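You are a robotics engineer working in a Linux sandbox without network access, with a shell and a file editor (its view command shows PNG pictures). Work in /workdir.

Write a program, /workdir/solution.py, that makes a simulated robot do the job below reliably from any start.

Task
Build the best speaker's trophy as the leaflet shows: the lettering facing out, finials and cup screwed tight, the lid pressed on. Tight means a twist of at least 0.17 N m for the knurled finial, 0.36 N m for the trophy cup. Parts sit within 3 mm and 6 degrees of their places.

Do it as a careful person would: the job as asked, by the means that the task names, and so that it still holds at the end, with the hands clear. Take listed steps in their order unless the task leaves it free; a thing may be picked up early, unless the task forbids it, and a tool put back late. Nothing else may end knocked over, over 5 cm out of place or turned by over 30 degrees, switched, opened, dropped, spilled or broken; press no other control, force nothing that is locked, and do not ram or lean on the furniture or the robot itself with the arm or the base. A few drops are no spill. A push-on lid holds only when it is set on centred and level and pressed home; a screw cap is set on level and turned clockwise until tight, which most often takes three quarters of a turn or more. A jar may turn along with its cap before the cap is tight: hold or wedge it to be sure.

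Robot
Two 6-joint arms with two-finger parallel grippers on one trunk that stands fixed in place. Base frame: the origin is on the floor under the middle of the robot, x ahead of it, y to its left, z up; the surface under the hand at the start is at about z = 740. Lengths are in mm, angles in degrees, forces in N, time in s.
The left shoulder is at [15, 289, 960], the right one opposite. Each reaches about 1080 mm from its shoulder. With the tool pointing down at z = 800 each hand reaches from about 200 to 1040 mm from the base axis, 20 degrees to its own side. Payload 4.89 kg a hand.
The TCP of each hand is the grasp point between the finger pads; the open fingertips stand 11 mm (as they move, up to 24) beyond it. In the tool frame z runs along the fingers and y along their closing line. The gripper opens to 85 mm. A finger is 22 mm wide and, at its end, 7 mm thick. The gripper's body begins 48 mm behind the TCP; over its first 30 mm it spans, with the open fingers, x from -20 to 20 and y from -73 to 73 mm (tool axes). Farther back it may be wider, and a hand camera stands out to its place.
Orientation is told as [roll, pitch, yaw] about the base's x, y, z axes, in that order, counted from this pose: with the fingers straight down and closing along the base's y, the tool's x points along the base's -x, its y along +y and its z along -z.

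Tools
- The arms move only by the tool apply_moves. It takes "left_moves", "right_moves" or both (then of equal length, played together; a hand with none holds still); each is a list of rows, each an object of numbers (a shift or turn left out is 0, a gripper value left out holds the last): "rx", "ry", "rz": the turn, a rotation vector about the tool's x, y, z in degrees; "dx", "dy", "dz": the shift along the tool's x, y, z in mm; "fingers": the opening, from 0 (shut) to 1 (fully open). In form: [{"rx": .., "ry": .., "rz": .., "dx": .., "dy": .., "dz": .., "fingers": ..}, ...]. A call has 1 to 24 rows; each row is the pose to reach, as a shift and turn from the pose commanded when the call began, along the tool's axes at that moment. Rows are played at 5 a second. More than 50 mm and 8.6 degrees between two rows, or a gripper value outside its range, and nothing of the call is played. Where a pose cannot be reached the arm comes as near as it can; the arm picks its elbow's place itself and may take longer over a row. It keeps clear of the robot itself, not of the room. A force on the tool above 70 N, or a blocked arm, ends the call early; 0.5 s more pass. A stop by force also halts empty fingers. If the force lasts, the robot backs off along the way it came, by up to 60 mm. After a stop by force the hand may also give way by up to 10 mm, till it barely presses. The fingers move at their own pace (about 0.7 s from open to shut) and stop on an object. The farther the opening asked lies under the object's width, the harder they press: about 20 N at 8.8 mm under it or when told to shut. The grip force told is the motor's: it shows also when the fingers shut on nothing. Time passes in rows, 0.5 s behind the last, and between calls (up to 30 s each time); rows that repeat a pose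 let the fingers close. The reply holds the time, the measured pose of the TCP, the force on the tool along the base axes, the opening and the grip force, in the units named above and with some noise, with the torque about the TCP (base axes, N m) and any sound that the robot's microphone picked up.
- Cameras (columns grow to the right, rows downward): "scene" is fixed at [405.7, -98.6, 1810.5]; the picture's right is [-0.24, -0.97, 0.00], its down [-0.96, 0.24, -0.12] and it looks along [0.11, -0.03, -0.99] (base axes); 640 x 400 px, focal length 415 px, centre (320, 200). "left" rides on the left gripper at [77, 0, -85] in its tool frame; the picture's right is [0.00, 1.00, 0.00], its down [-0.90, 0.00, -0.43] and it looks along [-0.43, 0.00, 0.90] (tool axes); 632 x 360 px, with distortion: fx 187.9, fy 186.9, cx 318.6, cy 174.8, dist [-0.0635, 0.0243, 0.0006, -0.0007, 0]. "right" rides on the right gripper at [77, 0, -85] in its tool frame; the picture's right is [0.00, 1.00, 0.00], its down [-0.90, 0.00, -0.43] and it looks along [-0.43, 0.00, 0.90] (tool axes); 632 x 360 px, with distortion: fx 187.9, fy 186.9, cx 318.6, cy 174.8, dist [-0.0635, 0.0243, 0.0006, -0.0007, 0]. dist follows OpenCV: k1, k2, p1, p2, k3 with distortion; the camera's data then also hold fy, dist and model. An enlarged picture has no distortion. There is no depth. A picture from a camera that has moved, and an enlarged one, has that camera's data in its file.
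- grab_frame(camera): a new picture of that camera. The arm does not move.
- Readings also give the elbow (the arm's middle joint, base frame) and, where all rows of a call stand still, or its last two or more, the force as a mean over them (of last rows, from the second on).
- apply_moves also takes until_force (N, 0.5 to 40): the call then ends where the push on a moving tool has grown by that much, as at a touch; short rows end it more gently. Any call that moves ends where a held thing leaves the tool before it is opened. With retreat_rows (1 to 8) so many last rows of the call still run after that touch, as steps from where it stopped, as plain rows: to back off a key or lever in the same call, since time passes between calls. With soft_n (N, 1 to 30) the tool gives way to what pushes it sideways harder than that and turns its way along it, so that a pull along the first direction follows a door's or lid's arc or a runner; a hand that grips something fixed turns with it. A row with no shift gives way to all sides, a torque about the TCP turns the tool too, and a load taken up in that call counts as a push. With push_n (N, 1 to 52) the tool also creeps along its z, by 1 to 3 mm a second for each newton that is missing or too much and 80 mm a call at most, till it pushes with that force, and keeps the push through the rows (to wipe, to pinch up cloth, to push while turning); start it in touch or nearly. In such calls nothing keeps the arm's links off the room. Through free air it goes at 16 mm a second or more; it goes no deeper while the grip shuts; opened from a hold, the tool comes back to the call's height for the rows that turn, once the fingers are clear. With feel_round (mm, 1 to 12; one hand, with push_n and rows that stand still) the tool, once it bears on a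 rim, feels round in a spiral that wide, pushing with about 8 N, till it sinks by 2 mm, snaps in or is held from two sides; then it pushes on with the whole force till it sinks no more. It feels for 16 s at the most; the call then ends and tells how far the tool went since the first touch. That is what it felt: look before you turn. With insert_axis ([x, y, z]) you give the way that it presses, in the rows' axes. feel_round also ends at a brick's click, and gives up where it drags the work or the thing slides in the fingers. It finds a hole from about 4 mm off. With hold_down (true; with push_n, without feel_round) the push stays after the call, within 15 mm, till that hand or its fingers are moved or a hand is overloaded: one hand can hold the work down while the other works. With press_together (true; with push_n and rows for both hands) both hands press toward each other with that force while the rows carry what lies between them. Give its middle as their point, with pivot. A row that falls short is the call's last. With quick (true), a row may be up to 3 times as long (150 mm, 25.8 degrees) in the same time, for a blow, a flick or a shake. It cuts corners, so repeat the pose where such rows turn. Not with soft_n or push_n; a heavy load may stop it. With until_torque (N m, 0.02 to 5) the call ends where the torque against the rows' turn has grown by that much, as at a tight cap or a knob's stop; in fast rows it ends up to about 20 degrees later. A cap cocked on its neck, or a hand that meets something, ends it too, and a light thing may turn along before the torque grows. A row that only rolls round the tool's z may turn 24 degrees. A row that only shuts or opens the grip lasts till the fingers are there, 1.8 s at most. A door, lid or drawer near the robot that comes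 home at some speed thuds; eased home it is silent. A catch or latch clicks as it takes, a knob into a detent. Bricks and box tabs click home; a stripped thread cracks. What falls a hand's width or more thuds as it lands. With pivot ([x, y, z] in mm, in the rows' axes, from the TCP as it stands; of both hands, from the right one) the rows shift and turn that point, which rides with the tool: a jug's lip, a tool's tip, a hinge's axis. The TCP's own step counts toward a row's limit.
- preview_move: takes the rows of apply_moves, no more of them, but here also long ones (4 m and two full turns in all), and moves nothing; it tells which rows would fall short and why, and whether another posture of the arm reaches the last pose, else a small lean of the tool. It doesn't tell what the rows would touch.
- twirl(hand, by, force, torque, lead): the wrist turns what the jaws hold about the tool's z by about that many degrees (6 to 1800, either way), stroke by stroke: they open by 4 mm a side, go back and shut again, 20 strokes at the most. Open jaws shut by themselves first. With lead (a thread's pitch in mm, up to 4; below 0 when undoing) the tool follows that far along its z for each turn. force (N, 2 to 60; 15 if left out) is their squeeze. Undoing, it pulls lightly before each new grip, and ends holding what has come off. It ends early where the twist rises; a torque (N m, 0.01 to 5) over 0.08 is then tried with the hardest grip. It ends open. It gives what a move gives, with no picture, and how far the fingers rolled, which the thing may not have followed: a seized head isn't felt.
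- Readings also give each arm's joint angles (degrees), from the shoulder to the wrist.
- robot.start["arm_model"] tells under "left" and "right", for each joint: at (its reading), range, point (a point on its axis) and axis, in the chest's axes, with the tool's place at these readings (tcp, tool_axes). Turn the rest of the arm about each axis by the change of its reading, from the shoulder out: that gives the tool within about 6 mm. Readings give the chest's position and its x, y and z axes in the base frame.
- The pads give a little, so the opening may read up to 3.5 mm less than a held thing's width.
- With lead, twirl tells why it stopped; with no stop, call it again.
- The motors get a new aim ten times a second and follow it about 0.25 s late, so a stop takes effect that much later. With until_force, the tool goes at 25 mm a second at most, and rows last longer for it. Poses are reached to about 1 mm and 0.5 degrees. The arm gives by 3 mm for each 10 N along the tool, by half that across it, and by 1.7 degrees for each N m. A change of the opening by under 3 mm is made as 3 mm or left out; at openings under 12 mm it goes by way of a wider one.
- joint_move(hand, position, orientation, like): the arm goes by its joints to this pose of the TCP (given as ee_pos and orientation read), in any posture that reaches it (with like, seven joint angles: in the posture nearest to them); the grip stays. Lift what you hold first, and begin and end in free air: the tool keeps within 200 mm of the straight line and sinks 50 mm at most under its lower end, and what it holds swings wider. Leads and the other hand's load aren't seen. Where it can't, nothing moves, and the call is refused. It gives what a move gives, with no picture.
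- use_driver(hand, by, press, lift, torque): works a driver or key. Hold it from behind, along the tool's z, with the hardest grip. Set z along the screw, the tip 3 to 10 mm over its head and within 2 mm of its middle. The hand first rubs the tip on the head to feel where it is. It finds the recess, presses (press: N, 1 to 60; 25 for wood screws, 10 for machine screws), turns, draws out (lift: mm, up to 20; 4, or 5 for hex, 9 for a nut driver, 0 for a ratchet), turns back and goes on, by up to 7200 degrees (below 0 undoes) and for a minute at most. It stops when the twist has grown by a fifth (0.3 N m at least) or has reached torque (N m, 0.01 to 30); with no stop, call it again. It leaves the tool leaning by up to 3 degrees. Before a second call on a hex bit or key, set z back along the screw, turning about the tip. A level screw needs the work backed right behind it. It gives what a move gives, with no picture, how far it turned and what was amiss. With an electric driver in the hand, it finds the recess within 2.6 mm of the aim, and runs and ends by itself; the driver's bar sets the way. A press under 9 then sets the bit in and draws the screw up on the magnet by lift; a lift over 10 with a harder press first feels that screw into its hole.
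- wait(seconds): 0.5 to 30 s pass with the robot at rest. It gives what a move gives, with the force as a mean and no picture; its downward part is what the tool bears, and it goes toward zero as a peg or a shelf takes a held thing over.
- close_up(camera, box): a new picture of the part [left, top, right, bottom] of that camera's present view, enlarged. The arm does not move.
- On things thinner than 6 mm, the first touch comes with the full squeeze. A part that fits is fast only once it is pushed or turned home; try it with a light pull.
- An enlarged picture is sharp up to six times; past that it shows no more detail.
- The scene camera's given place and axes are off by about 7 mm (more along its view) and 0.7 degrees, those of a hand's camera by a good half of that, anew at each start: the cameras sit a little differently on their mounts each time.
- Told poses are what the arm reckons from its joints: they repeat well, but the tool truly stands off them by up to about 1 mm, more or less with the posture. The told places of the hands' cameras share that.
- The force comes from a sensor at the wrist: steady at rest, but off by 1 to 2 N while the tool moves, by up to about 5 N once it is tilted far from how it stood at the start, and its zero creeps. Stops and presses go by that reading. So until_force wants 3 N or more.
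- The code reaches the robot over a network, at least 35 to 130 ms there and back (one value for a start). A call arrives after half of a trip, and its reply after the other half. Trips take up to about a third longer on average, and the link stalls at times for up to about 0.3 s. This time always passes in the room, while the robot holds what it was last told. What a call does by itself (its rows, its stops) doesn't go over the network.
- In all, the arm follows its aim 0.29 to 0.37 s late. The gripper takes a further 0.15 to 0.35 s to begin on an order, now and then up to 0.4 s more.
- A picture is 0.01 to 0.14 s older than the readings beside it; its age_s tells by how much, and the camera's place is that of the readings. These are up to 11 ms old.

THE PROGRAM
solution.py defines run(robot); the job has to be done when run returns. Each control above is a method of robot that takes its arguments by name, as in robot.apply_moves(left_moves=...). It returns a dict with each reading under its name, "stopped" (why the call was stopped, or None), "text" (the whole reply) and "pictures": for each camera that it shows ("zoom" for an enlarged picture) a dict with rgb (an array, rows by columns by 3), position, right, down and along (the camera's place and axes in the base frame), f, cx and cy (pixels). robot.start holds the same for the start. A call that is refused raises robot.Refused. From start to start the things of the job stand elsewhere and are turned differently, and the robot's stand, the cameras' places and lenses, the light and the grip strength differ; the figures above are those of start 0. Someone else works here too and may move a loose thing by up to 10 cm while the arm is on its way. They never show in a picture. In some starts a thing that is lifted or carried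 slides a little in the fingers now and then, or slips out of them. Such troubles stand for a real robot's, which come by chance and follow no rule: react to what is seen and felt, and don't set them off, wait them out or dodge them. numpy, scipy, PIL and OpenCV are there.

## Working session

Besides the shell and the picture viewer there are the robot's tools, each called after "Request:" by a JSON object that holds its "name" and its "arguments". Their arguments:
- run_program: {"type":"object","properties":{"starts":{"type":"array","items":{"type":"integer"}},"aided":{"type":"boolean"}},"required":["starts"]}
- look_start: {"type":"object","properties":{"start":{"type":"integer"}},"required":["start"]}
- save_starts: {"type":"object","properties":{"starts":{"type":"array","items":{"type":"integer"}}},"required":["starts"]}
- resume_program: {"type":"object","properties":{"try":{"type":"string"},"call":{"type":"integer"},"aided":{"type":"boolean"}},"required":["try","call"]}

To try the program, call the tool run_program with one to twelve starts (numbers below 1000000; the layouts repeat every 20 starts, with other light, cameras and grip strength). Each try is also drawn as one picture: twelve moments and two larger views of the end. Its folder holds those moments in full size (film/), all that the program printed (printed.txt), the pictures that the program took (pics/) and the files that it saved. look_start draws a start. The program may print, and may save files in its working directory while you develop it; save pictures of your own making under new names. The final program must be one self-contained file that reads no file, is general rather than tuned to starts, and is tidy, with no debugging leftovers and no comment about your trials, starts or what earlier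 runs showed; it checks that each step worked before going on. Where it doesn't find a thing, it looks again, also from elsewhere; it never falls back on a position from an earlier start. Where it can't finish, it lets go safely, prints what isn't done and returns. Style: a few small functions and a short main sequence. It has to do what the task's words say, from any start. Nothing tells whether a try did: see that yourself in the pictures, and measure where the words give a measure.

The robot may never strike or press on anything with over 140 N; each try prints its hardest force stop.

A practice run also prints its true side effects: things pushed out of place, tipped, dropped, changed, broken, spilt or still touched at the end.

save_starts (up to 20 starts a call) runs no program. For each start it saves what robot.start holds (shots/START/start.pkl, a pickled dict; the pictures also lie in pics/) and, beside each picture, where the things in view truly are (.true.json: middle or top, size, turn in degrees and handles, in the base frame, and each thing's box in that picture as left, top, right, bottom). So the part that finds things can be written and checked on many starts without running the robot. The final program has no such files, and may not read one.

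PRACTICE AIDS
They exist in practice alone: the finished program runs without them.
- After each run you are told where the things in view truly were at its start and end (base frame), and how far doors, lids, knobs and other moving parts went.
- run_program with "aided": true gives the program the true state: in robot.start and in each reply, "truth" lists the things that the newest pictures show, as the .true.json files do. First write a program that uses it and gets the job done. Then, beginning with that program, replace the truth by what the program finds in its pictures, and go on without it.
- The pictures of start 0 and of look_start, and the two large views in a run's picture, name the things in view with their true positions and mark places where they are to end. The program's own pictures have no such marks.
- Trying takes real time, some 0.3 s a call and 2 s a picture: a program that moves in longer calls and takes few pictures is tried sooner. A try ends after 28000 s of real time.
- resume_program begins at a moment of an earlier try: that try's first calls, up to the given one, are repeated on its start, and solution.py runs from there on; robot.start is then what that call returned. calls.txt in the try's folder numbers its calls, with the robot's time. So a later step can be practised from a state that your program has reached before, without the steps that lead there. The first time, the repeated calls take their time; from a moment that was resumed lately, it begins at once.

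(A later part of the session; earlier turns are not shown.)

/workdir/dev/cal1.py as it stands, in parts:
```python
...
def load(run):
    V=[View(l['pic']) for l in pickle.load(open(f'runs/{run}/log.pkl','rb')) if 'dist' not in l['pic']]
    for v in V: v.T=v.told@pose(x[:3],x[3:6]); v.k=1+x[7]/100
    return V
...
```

```bash
cd /workdir && ls -la . dev src runs && cat src/10_shapes.py
```

```text
.:
total 88
drwxr-xr-x  9 agent agent  4096 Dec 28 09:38 .
drwxr-xr-x 22 root  root   4096 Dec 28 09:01 ..
-rw-r--r--  1 agent agent 30769 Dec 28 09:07 all.txt
drwxr-xr-x  2 agent agent  4096 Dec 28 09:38 dev
drwxr-xr-x  2 agent agent  4096 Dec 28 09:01 pics
drwxr-xr-x 18 agent agent  4096 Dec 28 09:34 runs
drwxr-xr-x 22 agent agent  4096 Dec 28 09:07 shots
-rw-r--r--  1 agent agent 19715 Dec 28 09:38 solution.py
drwxr-xr-x  2 agent agent  4096 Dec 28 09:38 src
drwxr-xr-x  3 agent agent  4096 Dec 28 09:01 start0
drwxr-xr-x  2 agent agent  4096 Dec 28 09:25 tmp

dev:
total 80
drwxr-xr-x 2 agent agent  4096 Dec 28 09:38 .
drwxr-xr-x 9 agent agent  4096 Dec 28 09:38 ..
-rw-r--r-- 1 agent agent   256 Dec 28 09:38 build.py
-rw-r--r-- 1 agent agent  1973 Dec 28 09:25 cal0.py
-rw-r--r-- 1 agent agent  1665 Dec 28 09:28 cal1.py
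-rw-r--r-- 1 agent agent  1001 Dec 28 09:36 col.py
-rw-r--r-- 1 agent agent  3515 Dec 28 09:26 core1.py
-rw-r--r-- 1 agent agent  1945 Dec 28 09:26 dims.py
-rw-r--r-- 1 agent agent  1211 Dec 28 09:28 dims2.py
-rw-r--r-- 1 agent agent   407 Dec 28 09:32 g.py
-rw-r--r-- 1 agent agent  2775 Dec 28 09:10 lib0.py
-rw-r--r-- 1 agent agent   773 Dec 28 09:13 mont.py
-rw-r--r-- 1 agent agent 19715 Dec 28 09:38 sol.py
-rw-r--r-- 1 agent agent   711 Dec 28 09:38 tcal.py
-rw-r--r-- 1 agent agent  1307 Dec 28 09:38 tfind.py
-rw-r--r-- 1 agent agent  1598 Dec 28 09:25 vis0.py

runs:
total 72
drwxr-xr-x 18 agent agent 4096 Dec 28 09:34 .
drwxr-xr-x  9 agent agent 4096 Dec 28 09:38 ..
drwxr-xr-x  4 agent agent 4096 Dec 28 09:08 002_start6
drwxr-xr-x  4 agent agent 4096 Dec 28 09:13 003_start6
drwxr-xr-x  4 agent agent 4096 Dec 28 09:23 004_start6
drwxr-xr-x  4 agent agent 4096 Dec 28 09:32 005_start6
drwxr-xr-x  4 agent agent 4096 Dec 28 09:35 006_start20
drwxr-xr-x  4 agent agent 4096 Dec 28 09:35 006_start21
drwxr-xr-x  4 agent agent 4096 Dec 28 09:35 006_start22
drwxr-xr-x  4 agent agent 4096 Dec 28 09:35 006_start23
drwxr-xr-x  4 agent agent 4096 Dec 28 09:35 006_start24
drwxr-xr-x  4 agent agent 4096 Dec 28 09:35 006_start25
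drwxr-xr-x  4 agent agent 4096 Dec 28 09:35 006_start26
drwxr-xr-x  4 agent agent 4096 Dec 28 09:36 006_start27
drwxr-xr-x  4 agent agent 4096 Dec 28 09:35 006_start28
drwxr-xr-x  4 agent agent 4096 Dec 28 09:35 006_start29
drwxr-xr-x  4 agent agent 4096 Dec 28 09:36 006_start30
drwxr-xr-x  4 agent agent 4096 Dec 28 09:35 006_start31

src:
total 36
drwxr-xr-x 2 agent agent 4096 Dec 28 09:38 .
drwxr-xr-x 9 agent agent 4096 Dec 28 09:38 ..
-rw-r--r-- 1 agent agent 8367 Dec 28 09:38 10_shapes.py
-rw-r--r-- 1 agent agent 8323 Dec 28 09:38 20_vision.py
-rw-r--r-- 1 agent agent 3025 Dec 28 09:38 30_find.py
"""Builds the best speaker's trophy in the order of its leaflet.

The right hand does the work. Its camera finds every part by fitting the part's known
shape to the edges and colours in a picture. Lengths are in mm, angles in degrees,
poses are 4 x 4 matrices in the robot's base frame.
"""
import cv2
import numpy as np
from numpy.linalg import inv, norm
from scipy.spatial import ConvexHull, cKDTree
from scipy.spatial.transform import Rotation


# ---------------------------------------------------------------- poses

def pose(shift=(0, 0, 0), turn=(0, 0, 0)):
    """The pose with this position and this rotation vector."""
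    T = np.eye(4)
    T[:3, :3] = Rotation.from_rotvec(np.array(turn, float), degrees=True).as_matrix()
    T[:3, 3] = shift
    return T


def spin(yaw):
    return pose(turn=(0, 0, yaw))


def raised(T, height):
    return pose((0, 0, height)) @ T


def moved(T, points):
    return np.asarray(points, float) @ T[:3, :3].T + T[:3, 3]


def twist(T):
    """A pose as six numbers: its position and its rotation vector."""
    return np.r_[T[:3, 3], Rotation.from_matrix(T[:3, :3]).as_rotvec(degrees=True)]


def heading(T):
    """How far the pose's y axis is turned from the base's y, seen from above."""
    return np.degrees(np.arctan2(-T[0, 1], T[1, 1]))


def wrapped(angle, period=360):
    return (angle + period / 2) % period - period / 2


# ---------------------------------------------------------------- shapes

TABLE, GOLD, BLUE, GREY, WOOD = range(5)


class Shape:
    """Convex pieces (points, colour), with flat marks such as holes (ring, normal, colour)."""

    def __init__(self, pieces, marks=()):
        self.pieces, self.marks = list(pieces), list(marks)
        self.planes, edges = [], []
        for points, colour in self.pieces:
            hull = ConvexHull(points)
            self.planes.append(np.unique(hull.equations.round(5), axis=0))
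            face, corner = np.nonzero(hull.neighbors > np.arange(len(hull.neighbors))[:, None])
            a, b = points[hull.simplices[face, corner - 1]], points[hull.simplices[face, corner - 2]]
            n, m = hull.equations[face, :3], hull.equations[hull.neighbors[face, corner], :3]
            bend = (n * m).sum(1)
            edges.append(np.c_[a, b, n, m, -1.2 * (n + m), bend < 0.5, np.full(len(a), colour)][bend < 0.99999])
        for ring, normal, colour in self.marks:
            outward = 2 * (ring - ring.mean(0)) / norm(ring - ring.mean(0), axis=1, keepdims=True)
            n = np.tile(normal, (len(ring), 1))
            edges.append(np.c_[ring, np.roll(ring, 1, 0), n, n, outward, np.tile([1, colour], (len(ring), 1))])
        edges = np.vstack(edges)
        self.a, self.b, self.n, self.m, self.inward = np.split(edges[:, :15], 5, axis=1)
        self.sharp, self.colour = edges[:, 15] > 0, edges[:, 16].astype(int)
        self.points = np.vstack([points for points, _ in self.pieces])
        self.middle = (self.points.min(0) + self.points.max(0)) / 2
        self.radius = norm(self.points - self.middle, axis=1).max()

    def joined(self, other, T):
        """This shape with another one set on it at T."""
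        return Shape(self.pieces + [(moved(T, p), c) for p, c in other.pieces],
                     self.marks + [(moved(T, r), T[:3, :3] @ n, c) for r, n, c in other.marks])

    def hides(self, eye, points):
        """Which of the points lie behind or inside this shape, seen from the eye."""
        hidden = np.zeros(len(points), bool)
        for planes in self.planes:
            near = planes[:, :3] @ eye + planes[:, 3] + 0.15
            far = points @ planes[:, :3].T + planes[:, 3] + 0.15
            open_ = np.flatnonzero(~((near > 0) & (far > 0)).any(1))
            cut = near / (near - far[open_] + 1e-12)
            enter = np.where(near > 0, cut, 0).max(1)
            leave = np.where((near <= 0) & (far[open_] > 0), cut, 1).min(1)
            hidden[open_[enter < leave]] = True
        return hidden

    def outline(self, eye, step):
        """Points on the edges that show from the eye, step radians apart, and each one's edge."""
        facing = ((eye - self.a) * self.n).sum(1) > 0
        shown = np.flatnonzero((facing != (((eye - self.a) * self.m).sum(1) > 0)) | (facing & self.sharp))
        a, along = self.a[shown], (self.b - self.a)[shown]
        length = norm(np.cross(a - eye, along), axis=1) / ((a - eye) ** 2).sum(1)
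        ends = np.cumsum(length)
        at = np.arange(step / 2, ends[-1], step)
        i = np.searchsorted(ends, at)
        points = a[i] + along[i] * (1 - (ends[i] - at) / length[i])[:, None]
        free = ~self.hides(eye, points)
        return points[free], shown[i][free]

    def skin(self, step):
        """Points all over the surface, about step apart."""
        points = []
        for corners, _ in self.pieces:
            for a, b, c in corners[ConvexHull(corners).simplices]:
                n = int(max(norm(a - b), norm(b - c), norm(c - a)) / step) + 1
                points += [a + (b - a) * i / n + (c - a) * j / n for i in range(n + 1) for j in range(n + 1 - i)]
        points = np.array(points)
        return points[np.unique((points / step * 2).round(), axis=0, return_index=True)[1]]


def circle(r, z, x=0, y=0):
    angle = np.linspace(0, 2 * np.pi, 36, endpoint=False)
    return np.c_[x + r * np.cos(angle), y + r * np.sin(angle), np.full(36, z)]


def oblong(length, width, z, x=0, y=0):
    return np.array([[x + i * length / 2, y + j * width / 2, z] for i, j in ((1, 1), (-1, 1), (-1, -1), (1, -1))])


def box(length, width, low, high, x=0, y=0):
    return np.r_[oblong(length, width, low, x, y), oblong(length, width, high, x, y)]


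def turned(*profile, x=0, y=0):
    return np.vstack([circle(r, z, x, y) for r, z in profile])


def rod(low, high, x=0, y=0):
    return turned((3, low), (3, high - 1.3), (1.8, high), x=x, y=y)


def tube(x0, z0, x1, z1):
    ball = turned((1, -1.75), (2, 0), (1, 1.75))[::4]
    return np.r_[ball + (x0, 0, z0), ball + (x1, 0, z1)]


def bore(radius, height, colour, x=0):
    return [(circle(radius, height, x), (0, 0, 1), colour), (circle(radius, 0, x), (0, 0, -1), colour)]


def make_shapes():
    """Every shape stands on z = 0, with its length along x and its front toward -y."""
    arc = np.radians(np.arange(0, 91, 15))
    head = np.array([[i * (15 + 7 * np.cos(a)), j * 3.5, 39 + k * (8 + 7 * np.sin(a))]
                     for a in arc for i in (-1, 1) for j in (-1, 1) for k in (-1, 1)])
    dots = [(circle(3, 3.5, x)[:, [0, 2, 1]] * (1, -1, 1) + (0, 0, 38), (0, -1, 0), GOLD) for x in (-11, 0, 11)]
    ball = turned(*[(11 * np.sin(a), 47 - 11 * np.cos(a)) for a in np.radians(np.arange(40, 176, 15))])
    bends = [(29, 52), (35, 52), (38, 47), (37, 33), (26, 27.5)]
    handles = [(tube(*p, *q) * (side, 1, 1), GOLD) for p, q in zip(bends, bends[1:]) for side in (-1, 1)]
    return {
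        "base": Shape([(box(170, 90, 0, 28), GREY), (box(81, 13.2, 28, 40, y=-33), GOLD),
                       (rod(28, 132, -55, 12), GREY), (rod(28, 132, 55, 12), GREY)],
                      [(oblong(71.2, 5.2, 40, y=-33), (0, 0, 1), GOLD), (oblong(12.7, 8.8, 28, y=12), (0, 0, 1), GREY)]),
        "holder": Shape([(box(160, 44, 0, 16), WOOD)]),
        "plate": Shape([(box(70, 4, 0, 34), GOLD)]),
        "bubble": Shape([(head, GOLD), (np.r_[oblong(12, 6, 12), oblong(18, 6, 25)], GOLD),
                         (box(12, 8, 0, 12), GOLD)], dots),
        "foot": Shape([(turned((20, 0), (20, 9.2), (19.2, 10)), GOLD)], bore(4.4, 10, GOLD)),
        "column": Shape([(turned((15, 0), (15, 67.7)), BLUE)], bore(3.4, 67, BLUE)),
        "shelf": Shape([(box(150, 52, 0, 10), GREY), (rod(10, 45), GREY)],
                       bore(3.6, 10, GREY, -55) + bore(3.6, 10, GREY, 55)),
        "finial": Shape([(turned((12.5, 0), (12.5, 16), (10.5, 20.5), (6, 24.3), (0.5, 26)), GOLD)]),
        "riser": Shape([(turned((17, 0), (17, 21.7)), BLUE)], bore(3.4, 21, BLUE)),
        "cup": Shape([(turned((16, 0), (16, 3), (8, 7)), GOLD), (turned((8, 6), (8, 13)), GOLD),
                      (turned((8, 12), (14, 16), (22, 24), (26, 36), (26.5, 58)), GOLD)] + handles),
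        "lid": Shape([(turned((23, 0), (23, 6.5)), GOLD), (turned((27.5, 6), (27.5, 8), (7, 17)), GOLD),
                      (turned((6, 16), (7.8, 40)), GOLD), (ball, GREY)]),
    }


SHAPES = make_shapes()
```

```bash
cd /workdir && cat src/20_vision.py src/30_find.py
```

```text
# ---------------------------------------------------------------- seeing

class Lens:
    """What is learnt about the hand camera: its true mount, its scale, the table's colour in it."""

    def __init__(self):
        self.mount, self.scale, self.tint = np.eye(4), 1.0, None


class View:
    """An enlarged picture with its camera's place."""

    def __init__(self, picture, lens):
        self.rgb, self.lens = picture["rgb"].astype(np.float32), lens
        self.f, self.centre = picture["f"], np.array([picture["cx"], picture["cy"]]) - 0.5
        self.told = pose(picture["position"])
        axes = np.column_stack([picture["right"], picture["down"], picture["along"]])
        self.told[:3, :3] = Rotation.from_matrix(axes).as_matrix()
        smooth = np.log(cv2.GaussianBlur(self.rgb, (0, 0), 1) + 8)
        tint = smooth[..., :2] - smooth[..., 1:]
        if lens.tint is None:
            lens.tint = np.median(tint.reshape(-1, 2), axis=0)
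        red, yellow = np.moveaxis(tint - lens.tint, 2, 0)
        self.colours = np.select([(red > 0.18) & (abs(yellow - 0.2) < 0.28), yellow > 0.25, yellow < -0.3, yellow < -0.06],
                                 [WOOD, GOLD, BLUE, GREY], TABLE).astype(np.uint8)
        white = np.exp([lens.tint[0], 0, -lens.tint[1]]) * np.percentile(self.rgb[..., 1], 65)
        mix = np.array([[0.3, 0.5, 0.2], [1.2, 0, -1.2], [0.7, -1.4, 0.7]])
        self.channels, self.slopes = ((self.rgb / white) @ mix.T).astype(np.float32), {}

    @property
    def camera(self):
        return self.told @ self.lens.mount

    def project(self, points):
        camera = self.camera
        local = (points - camera[:3, 3]) @ camera[:3, :3]
        return local[..., :2] / np.maximum(local[..., 2:], 1) * self.f * self.lens.scale + self.centre

    def ground(self, pixel, z):
        """Where a pixel's ray comes down to the height z."""
        camera = self.camera
        ray = camera[:3, :3] @ np.r_[(pixel - self.centre) / self.f / self.lens.scale, 1]
        return camera[:3, 3] + ray * (z - camera[2, 3]) / min(ray[2], -0.01)

    def pixel_size(self, point):
        return ((point - self.camera[:3, 3]) @ self.camera[:3, 2]) / self.f

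    def edge(self, pixels, normals, blur):
        """The contrast across the normals at these pixels, less the contrast along them."""
        if blur not in self.slopes:
            smooth = cv2.GaussianBlur(self.channels, (0, 0), blur)
            dx, dy = cv2.Sobel(smooth, -1, 1, 0) * blur / 3, cv2.Sobel(smooth, -1, 0, 1) * blur / 3
            self.slopes[blur] = np.dstack([(dx * dx).sum(2), (dx * dy).sum(2), (dy * dy).sum(2)])
        xx, xy, yy = np.moveaxis(cv2.remap(self.slopes[blur], pixels.astype(np.float32), None, cv2.INTER_LINEAR), 2, 0)
        a, b = normals[..., 0], normals[..., 1]
        across = np.maximum(xx * a * a + 2 * xy * a * b + yy * b * b, 0)
        return np.sqrt(across) - np.sqrt(np.maximum(xx + yy - across, 0))

    def outline(self, shape, T, others=(), spacing=4):
        """The shape's visible edge points (in its own frame), their edges, pixels and normals."""
        eye = self.camera[:3, 3]
        points, edges = shape.outline(moved(inv(T), eye), spacing / self.f)
        pixels = self.project(moved(T, points))
        keep = ((pixels > 3) & (pixels < np.array(self.rgb.shape[1::-1]) - 4)).all(1)
        for other, place in others:
            keep[keep] = ~other.hides(moved(inv(place), eye), moved(inv(place) @ T, points[keep]))
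        points, edges, pixels = points[keep], edges[keep], pixels[keep]
        along = self.project(moved(T, points + 0.01 * (shape.b - shape.a)[edges])) - pixels
        return points, edges, pixels, along[:, ::-1] * (1, -1) / (norm(along, axis=1, keepdims=True) + 1e-12)


def agreement(views, shape, T, shifts, blur, others=()):
    """For each shift of T: the share of the outline that lies on an edge of the right colour."""
    total, count = np.zeros(len(shifts)), 0
    for view in views:
        points, edges, _, normals = view.outline(shape, T, others, spacing=3 + blur)
        if len(points) < 8:
            continue
        edge = view.edge(view.project(moved(T, points) + shifts[:, None]), normals, blur)
        inside = view.project(moved(T, points + shape.inward[edges]) + shifts[:, None]).astype(np.float32)
        seen, wanted = cv2.remap(view.colours, inside, None, cv2.INTER_NEAREST), shape.colour[edges]
        right = (seen == wanted) | ((seen == WOOD) & (wanted == GOLD))
        total += (np.sqrt(np.clip(edge / np.where(wanted == GREY, 0.15, 0.35), 0, 1)) * (0.2 + 0.8 * right)).sum(1)
        count += len(points)
    return total / max(count, 20)


def search(views, shape, guesses, reach, others=(), axes=np.eye(3)[:2]):
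    """The best pose among the guesses, each shifted by up to reach along two axes."""
    size = min(abs(view.pixel_size(moved(guesses[0], shape.middle))) for view in views)
    blur = int(np.clip(reach / size / 10, 2, 6))
    ticks = np.linspace(-reach, reach, 2 * min(int(reach / size / blur) + 1, 20) + 1)
    shifts = np.stack(np.meshgrid(ticks, ticks), -1).reshape(-1, 2) @ axes
    scores = np.array([agreement(views, shape, T, shifts, blur, others) for T in guesses])
    i, j = np.unravel_index(scores.argmax(), scores.shape)
    return pose(shifts[j]) @ guesses[i]


def edge_targets(view, shape, T, reach, others):
    """For the shape's outline: its points, the nearest strong edges, normals and weights."""
    points, _, pixels, normals = view.outline(shape, T, others)
    if not len(points):
        return points, pixels, normals, np.zeros(0)
    steps = np.arange(-reach, reach + 0.1, 0.25)
    edge = view.edge(pixels[:, None] + steps[:, None] * normals[:, None], normals[:, None], 1 if reach < 5 else 2)
    best = (edge * np.exp(-0.5 * (steps / reach) ** 2)).argmax(1)
    peak = edge[np.arange(len(edge)), best]
    crest = np.maximum(edge - 0.7 * peak[:, None], 0) * (abs(steps - steps[best][:, None]) < 1.3)
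    offset = (crest * steps).sum(1) / (crest.sum(1) + 1e-9)
    weight = np.clip((peak - 0.02) / 0.1, 0, 1) * (best > 0) * (best < len(steps) - 1)
    return points, pixels + offset[:, None] * normals, normals, weight


def adjust(views, shape, place, spread, others=(), reaches=(8, 5, 3, 2, 2)):
    """Fits the numbers x, of the given spreads, so that the shape at place(x) lies on the edges."""
    spread = np.array(spread, float)
    x = np.zeros(len(spread))
    for reach in reaches:
        targets = [edge_targets(view, shape, place(x), reach, others) for view in views]

        def misses(x):
            T = place(x)
            return np.concatenate([((view.project(moved(T, points)) - pixels) * normals).sum(1)
                                   for view, (points, pixels, normals, _) in zip(views, targets)])

        weight, miss = np.concatenate([target[3] for target in targets]) / 4, misses(x)
        slope = np.array([(misses(x + step) - miss) / 0.01 for step in 0.01 * np.eye(len(x))]).T
        change = np.zeros(len(x))
        for _ in range(8):
            trust = weight / (1 + ((miss + slope @ change) / (reach / 3)) ** 2)
            change = np.linalg.solve(slope.T @ (slope * trust[:, None]) + np.diag(spread ** -2),
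                                     -slope.T @ (trust * miss) - x / spread ** 2)
        x = x + change
    return place(x)


def fit(views, shape, T, spread, others=(), axes=np.eye(4), reaches=(8, 5, 3, 2, 2)):
    """Refines T within the spreads (three shifts, three turns, along the given axes) and scores it."""
    frame = axes.copy()
    frame[:3, 3] = moved(T, shape.middle)
    local = inv(frame) @ T
    T = adjust(views, shape, lambda x: frame @ pose(x[:3], x[3:]) @ local, spread, others, reaches)
    return T, agreement(views, shape, T, np.zeros((1, 3)), 2, others)[0]


ON_TABLE = (30, 30, 0.2, 0.05, 0.05, 10)


def calibrate(views, lens, base):
    """Finds the camera's true mount and scale together with the base's pose, from several sides."""
    mount, scale = lens.mount, lens.scale

    def place(x):
        lens.mount, lens.scale = mount @ pose(x[:3], x[3:6]), scale * (1 + x[6] / 100)
        return base @ pose(x[7:10], (0, 0, x[10]))

    return adjust(views, SHAPES["base"], place, (5, 5, 8, 0.7, 0.7, 0.7, 1, 20, 20, 2, 10),
                  reaches=(24, 16, 12, 8, 8, 5, 3, 3, 2, 2))


# ---------------------------------------------------------------- finding things on the table

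SYMMETRY = {"base": 360, "holder": 360, "plate": 360, "bubble": 360, "shelf": 180, "cup": 180}
WORK_AREA = np.array([[170, -720], [930, 380]])


def patches(view, colour, height):
    """The places and areas of the patches of one colour, taken to lie at this height."""
    mask = view.colours == colour
    if colour == GREY:
        light = np.log(cv2.GaussianBlur(view.rgb[..., 1], (0, 0), 1) + 8)
        veins = cv2.GaussianBlur(abs(light - cv2.GaussianBlur(light, (0, 0), 2.5)), (0, 0), 3)
        mask &= veins > 0.012
    mask = cv2.morphologyEx(mask.astype(np.uint8), cv2.MORPH_OPEN, np.ones((3, 3)))
    found = []
    for border in cv2.findContours(mask, cv2.RETR_EXTERNAL, cv2.CHAIN_APPROX_NONE)[0]:
        ring = np.array([view.ground(pixel, height)[:2] for pixel in cv2.convexHull(border)[:, 0]], np.float32)
        middle = np.array(cv2.minAreaRect(ring)[0])
        if (middle > WORK_AREA[0]).all() and (middle < WORK_AREA[1]).all():
            found.append((middle, cv2.contourArea(ring)))
    return found


def sightings(views, name, shape, rest, table):
    """Scored poses of a shape that rests in the given way, one for each patch that could be it."""
    body = moved(rest, max(shape.pieces, key=lambda piece: ConvexHull(piece[0]).volume)[0])
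    colour = max(shape.pieces, key=lambda piece: ConvexHull(piece[0]).volume)[1]
    middle, area = (body.min(0) + body.max(0)) / 2, ConvexHull(body[:, :2]).volume
    period = SYMMETRY.get(name, 1) if abs(rest[2, 2]) > 0.99 else 360
    found, tried = [], []
    for view in views:
        for place, size in patches(view, colour, table + middle[2]):
            if 0.35 < size / area < 4 and all(norm(place - other) > 6 for other in tried):
                tried.append(place)
                guesses = [pose((*place, table), (0, 0, yaw)) @ pose(-middle * (1, 1, 0)) @ rest
                           for yaw in range(0, period, 10)]
                T, score = fit(views, shape, search(views, shape, guesses, 8 + shape.radius / 8), ON_TABLE,
                               reaches=(5, 3, 2))
                found.append((score * np.clip(size / area / 0.6, 0, 1) ** 0.5, name, T))
    return found


def footprint(shape, T):
    return cv2.convexHull(moved(T, shape.points)[:, :2].astype(np.float32))


def best_apart(found, shapes, wanted):
    """Takes the best sightings that do not overlap, as many of each name as are wanted."""
    taken = []
    for score, name, T in sorted(found, key=lambda sighting: -sighting[0]):
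        area = footprint(shapes[name], T)
        free = all(cv2.intersectConvexConvex(area, footprint(shapes[other], place))[0]
                   < 0.3 * min(cv2.contourArea(area), cv2.contourArea(footprint(shapes[other], place)))
                   for other, place in taken)
        if score > 0.5 and free and sum(other == name for other, _ in taken) < wanted.count(name):
            taken.append((name, T))
    return taken
```

```bash
cd /workdir && cat dev/lib0.py dev/build.py dev/tfind.py dev/tcal.py dev/mont.py
```

```text
import numpy as np, pickle, time
from scipy.spatial.transform import Rotation as Rot
DOWN=np.diag([-1.,1.,-1.])
def rz(a): return Rot.from_euler('z',a,degrees=True).as_matrix()
def tool(yaw,tilt=0):
    return rz(yaw)@Rot.from_euler('y',-tilt,degrees=True).as_matrix()@DOWN
class Arm:
    def __init__(s,robot,side):
        s.robot=robot; s.side=side; s.take(robot.start); s.log=[]
    def take(s,r):
        s.r=r
        s.p=np.array(r[s.side+'_ee_pos'],float)
        s.R=Rot.from_euler('xyz',r[s.side+'_orientation'],degrees=True).as_matrix()@DOWN
        s.f=np.array(r[s.side+'_contact_force']); s.tq=np.array(r[s.side+'_ft_torque']); s.gap=r[s.side+'_finger_gap']; s.q=r[s.side+'_joint angles']
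        return r
    def play(s,rows,**k):
        return s.take(s.robot.apply_moves(**{s.side+'_moves':rows},**k))
    def goto(s,p,R=None,step=40,astep=8,fingers=None,**k):
        p=np.array(p,float); R=s.R if R is None else R
        while True:
            d=s.R.T@(p-s.p); w=Rot.from_matrix(s.R.T@R).as_rotvec(degrees=True)
            n=max(1,int(np.ceil(max(np.linalg.norm(d)/step,np.linalg.norm(w)/astep))))
            rows=[]
            for i in range(1,min(n,23)+1):
                row=dict(zip(['dx','dy','dz','rx','ry','rz'],map(float,np.r_[d,w]*i/n)))
                if fingers is not None: row['fingers']=fingers/85
                rows.append(row)
            if n<=23: rows.append(rows[-1])
            r=s.play(rows,**k)
            if n<=23 or r['stopped']: return r
    def zoom(s,point,size,tag=''):
        cam=s.p+s.R@np.array([77,0,-85.]); A=s.R@np.array([[0,1,0],[-.9025,0,-.4305],[-.4305,0,.9025]]).T
        v=A.T@(np.array(point)-cam); x,y=v[:2]/v[2]; r2=x*x+y*y; k=1-.0635*r2+.0243*r2*r2
        u,w=318.6+187.9*x*k,174.8+186.9*y*k
        hw=max(53,size*187.9/v[2]/2); hh=hw*360/632
        u=np.clip(u,hw,632-hw); w=np.clip(w,hh,360-hh)
        r=s.robot.close_up(camera=s.side,box=[int(u-hw),int(w-hh),int(u+hw),int(w+hh)])
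        s.log.append(dict(tag=tag,p=s.p,R=s.R,pic=r['pictures']['zoom'],box=[int(u-hw),int(w-hh),int(u+hw),int(w+hh)]))
        return r
    def frame(s,tag=''):
        r=s.robot.grab_frame(camera=s.side)
        s.log.append(dict(tag=tag,p=s.p,R=s.R,pic=r['pictures'][s.side]))
        return r
    def view(s,point,yaw,tilt,dist):
        R=tool(yaw,tilt); along=R@np.array([-.4305,0,.9025])
        return s.goto(np.array(point)-along*dist-R@np.array([77,0,-85.]),R)
def show(r,side='right'):
    print(r['t'],r['stopped'],{k[len(side)+1:]:v for k,v in r.items() if k.startswith(side) and 'elbow' not in k}, [l for l in r['text'].split('\n') if not l.startswith(('left','right','chest','t:'))])
def truths(robot):
    T={}
    for t in robot.start['truth']: T.setdefault(t['name'],[]).append(t)
    return T
import glob,sys
parts=sorted(glob.glob('/workdir/src/*.py'))
src=''.join(open(f).read() for f in parts)
open('/workdir/dev/sol.py','w').write(src)
extra=''.join('\n\n'+open(f).read() for f in sys.argv[1:])
open('/workdir/solution.py','w').write(src+extra)
from sol import *; from mont import *; import time
np.set_printoptions(precision=2,suppress=True,linewidth=200)
N={'trophy base':'base','plate holder':'holder','column foot':'foot','trophy column':'column','marble shelf':'shelf','short riser':'riser','knurled finial':'finial','trophy cup':'cup','trophy lid':'lid'}
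shapes=dict(SHAPES); shapes['holder']=SHAPES['holder'].joined(SHAPES['plate'],pose((-32,0,4))).joined(SHAPES['bubble'],pose((50,0,4)))
wanted='base holder foot foot column column shelf riser finial finial cup lid'.split()
for s in range(20,32):
    t0=time.time()
    d=pickle.load(open(f'runs/006_start{s}/log.pkl','rb')); lens=Lens()
    V=[View(d['log'][0]['pic'],lens)]
    F=[f for n in set(wanted) for f in sightings(V,n,shapes[n],np.eye(4),740)]
    tk=best_apart(F,shapes,wanted); row=''
    for t in d['truth']:
        if t['name'] not in N: continue
        n=N[t['name']]; c=[(norm(T[:2,3]-t['centre'][:2]),wrapped(heading(T)-t['yaw'],SYMMETRY.get(n,1)),[f[0] for f in F if f[2] is T][0]) for m,T in tk if m==n]
        c=min(c) if c else None
        rival=max([f[0] for f in F if f[1]!=n and norm(f[2][:2,3]-t['centre'][:2])<30]+[0])
        row+=f' {n[:3]}:'+(f'{c[2]:.2f}/{rival:.2f}' if c and c[0]<12 and abs(c[1])<6 else f'BAD{c}')
    print(s,row,round(time.time()-t0,1))
from sol import *; from mont import *; import time
np.set_printoptions(precision=2,suppress=True,linewidth=200)
for s in range(20,32):
    t0=time.time()
    d=pickle.load(open(f'runs/006_start{s}/log.pkl','rb')); lens=Lens()
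    View(d['log'][0]['pic'],lens); V=[View(l['pic'],lens) for l in d['log'][2:]]
    t=[t for t in d['truth'] if t['name']=='trophy base'][0]; T0=pose(t['centre'][:2]+[740],[0,0,t['yaw']])
    T=calibrate(V,lens,T0)
    per=[fit([v],SHAPES['base'],T,ON_TABLE) for v in V]
    print(s,twist(lens.mount),round(lens.scale,4),twist(T)[:3]-T0[:3,3],round(heading(inv(T0)@T),2),'sd',np.std([twist(inv(T)@p[0])[[0,1,5]] for p in per],0),np.array([p[1] for p in per]),round(time.time()-t0,1))
import sys,pickle,glob,numpy as np
from PIL import Image,ImageDraw
def mont(ims,out,cols=3,labels=None,scale=1):
    ims=[Image.fromarray(i) if isinstance(i,np.ndarray) else i for i in ims]
    if scale!=1: ims=[i.resize((int(i.width*scale),int(i.height*scale)),Image.LANCZOS) for i in ims]
    w=max(i.width for i in ims)+4;h=max(i.height for i in ims)+4
    W=Image.new('RGB',(w*cols,h*((len(ims)+cols-1)//cols)))
    for j,i in enumerate(ims):
        W.paste(i,(w*(j%cols),h*(j//cols)))
        ImageDraw.Draw(W).text((w*(j%cols)+3,h*(j//cols)+3),str(labels[j] if labels else j),fill=(255,0,0))
    W.save(out)
if __name__=='__main__':
    mont([Image.open(f).convert('RGB') for f in sys.argv[3:]],sys.argv[1],int(sys.argv[2]),[f.split('/')[-1] for f in sys.argv[3:]])
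```

View /workdir/start0/pics/000_right.png

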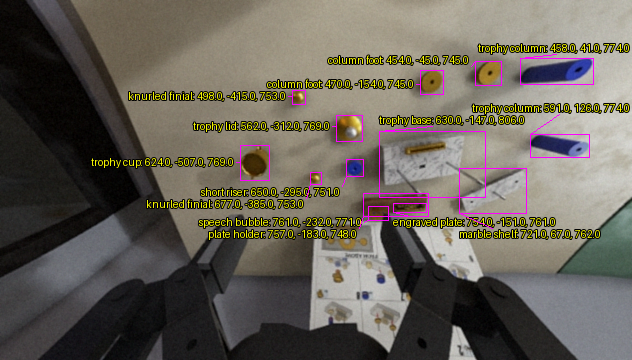

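View /workdir/start0/pics/000_scene.png

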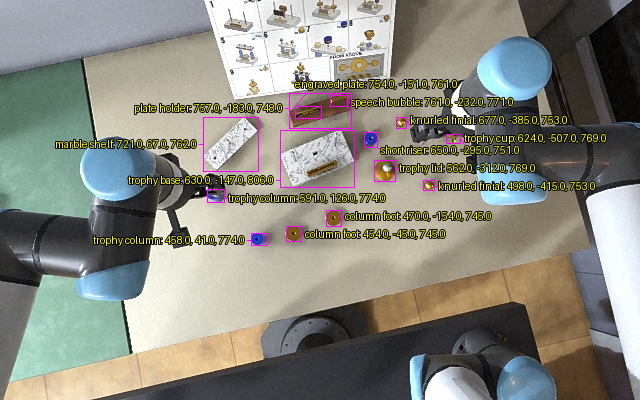

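```bash
cd /workdir && ls tmp runs/006_start20 runs/006_start20/pics; head -30 all.txt; python3 -c "
import pickle
d=pickle.load(open('runs/006_start20/log.pkl','rb'))
for t in d['truth']: print(t)
"
```

```text
runs/006_start20:
calls.txt
film
film.png
log.pkl
pics
printed.txt
solution.py

runs/006_start20/pics:
000_left.json
000_left.png
000_right.json
000_right.png
000_scene.json
000_scene.png
004_zoom.json
004_zoom.png
005_right.json
005_right.png
009_zoom.json
009_zoom.png
012_zoom.json
012_zoom.png
016_zoom.json
016_zoom.png
019_zoom.json
019_zoom.png
023_zoom.json
023_zoom.png
027_zoom.json
027_zoom.png

tmp:
a.png
b.png
cal6.npy
scenes0.png
scenes1.png
stopped : None
text : t: 0.0
left_ee_pos: [549.9, 109.8, 1052.8]
left_orientation: [0.0, -0.1, 0.0]
left_contact_force: [0.0, 0.0, 0.0]
left_ft_torque: [0.0, 0.0, 0.0]
left_finger_gap: 85.3
left_gripper_force: 0.1
left_joint angles: [19.0, 10.9, 0.0, 91.2, 102.2, 90.0, 19.0]
left_elbow: [134.0, 386.7, 1376.9]
right_ee_pos: [559.1, -377.5, 1066.1]
right_orientation: [-0.2, -0.1, -0.1]
right_contact_force: [0.0, 0.0, 0.0]
right_ft_torque: [0.0, 0.0, 0.0]
right_finger_gap: 85.3
right_gripper_force: 0.1
right_joint angles: [-10.6, -0.3, 0.0, 101.6, 101.5, 90.1, -10.5]
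right_elbow: [58.8, -412.9, 1384.9]
chest position: [-0.0, -0.1, 960.1]
chest axes: [[1.0, -0.0004, 0.0], [0.0004, 1.0, 0.0], [0.0, 0.0, 1.0]]
t : 0.0
left_ee_pos : [549.9, 109.8, 1052.8]
left_orientation : [0.0, -0.1, 0.0]
left_contact_force : [0.0, 0.0, 0.0]
left_ft_torque : [0.0, 0.0, 0.0]
left_finger_gap : 85.3
left_gripper_force : 0.1
left_joint angles : [19.0, 10.9, 0.0, 91.2, 102.2, 90.0, 19.0]
left_elbow : [134.0, 386.7, 1376.9]
right_ee_pos : [559.1, -377.5, 1066.1]
{'name': 'trophy base', 'centre': [630.0, -146.0, 806.0], 'size': [170.0, 90.0, 132.0], 'yaw': -80.0, 'tilt': 0, 'foot_top_z': [740.0, 872.0]}
{'name': 'engraved plate', 'centre': [754.0, -150.0, 761.0], 'size': [70.0, 4.0, 34.0], 'yaw': -85.0, 'tilt': 0, 'foot_top_z': [744.0, 778.0]}
{'name': 'speech bubble', 'centre': [761.0, -232.0, 771.0], 'size': [44.0, 8.0, 54.0], 'yaw': -85.0, 'tilt': 0, 'foot_top_z': [744.0, 798.0]}
{'name': 'column foot', 'centre': [454.0, -45.0, 745.0], 'size': [40.0, 40.0, 10.0], 'yaw': 59.0, 'tilt': 0, 'foot_top_z': [740.0, 750.0]}
{'name': 'trophy column', 'centre': [458.0, 41.0, 774.0], 'size': [30.0, 30.0, 68.0], 'yaw': 145.0, 'tilt': 0, 'foot_top_z': [740.0, 808.0]}
{'name': 'column foot', 'centre': [471.0, -154.0, 745.0], 'size': [40.0, 40.0, 10.0], 'yaw': 67.0, 'tilt': 0, 'foot_top_z': [740.0, 750.0]}
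{'name': 'trophy column', 'centre': [591.0, 126.0, 774.0], 'size': [30.0, 30.0, 68.0], 'yaw': 146.0, 'tilt': 0, 'foot_top_z': [740.0, 808.0]}
{'name': 'marble shelf', 'centre': [721.0, 67.0, 762.0], 'size': [150.0, 52.0, 45.0], 'yaw': 122.0, 'tilt': 0, 'foot_top_z': [740.0, 785.0]}
{'name': 'short riser', 'centre': [650.0, -294.0, 751.0], 'size': [34.0, 34.0, 22.0], 'yaw': -70.0, 'tilt': 0, 'foot_top_z': [740.0, 762.0]}
{'name': 'knurled finial', 'centre': [678.0, -384.0, 753.0], 'size': [25.0, 25.0, 26.0], 'yaw': -76.0, 'tilt': 0, 'foot_top_z': [740.0, 766.0]}
{'name': 'knurled finial', 'centre': [499.0, -414.0, 753.0], 'size': [25.0, 25.0, 26.0], 'yaw': 44.0, 'tilt': 0, 'foot_top_z': [740.0, 766.0]}
{'name': 'trophy cup', 'centre': [624.0, -507.0, 769.0], 'size': [79.0, 53.0, 58.0], 'yaw': -18.0, 'tilt': 0, 'foot_top_z': [740.0, 798.0]}
{'name': 'trophy lid', 'centre': [562.0, -312.0, 769.0], 'size': [55.0, 55.0, 58.0], 'yaw': 46.0, 'tilt': 0, 'foot_top_z': [740.0, 798.0]}
{'name': 'plate holder', 'centre': [757.0, -182.0, 748.0], 'size': [160.0, 44.0, 16.0], 'yaw': -85.0, 'tilt': 0, 'foot_top_z': [740.0, 756.0]}
```

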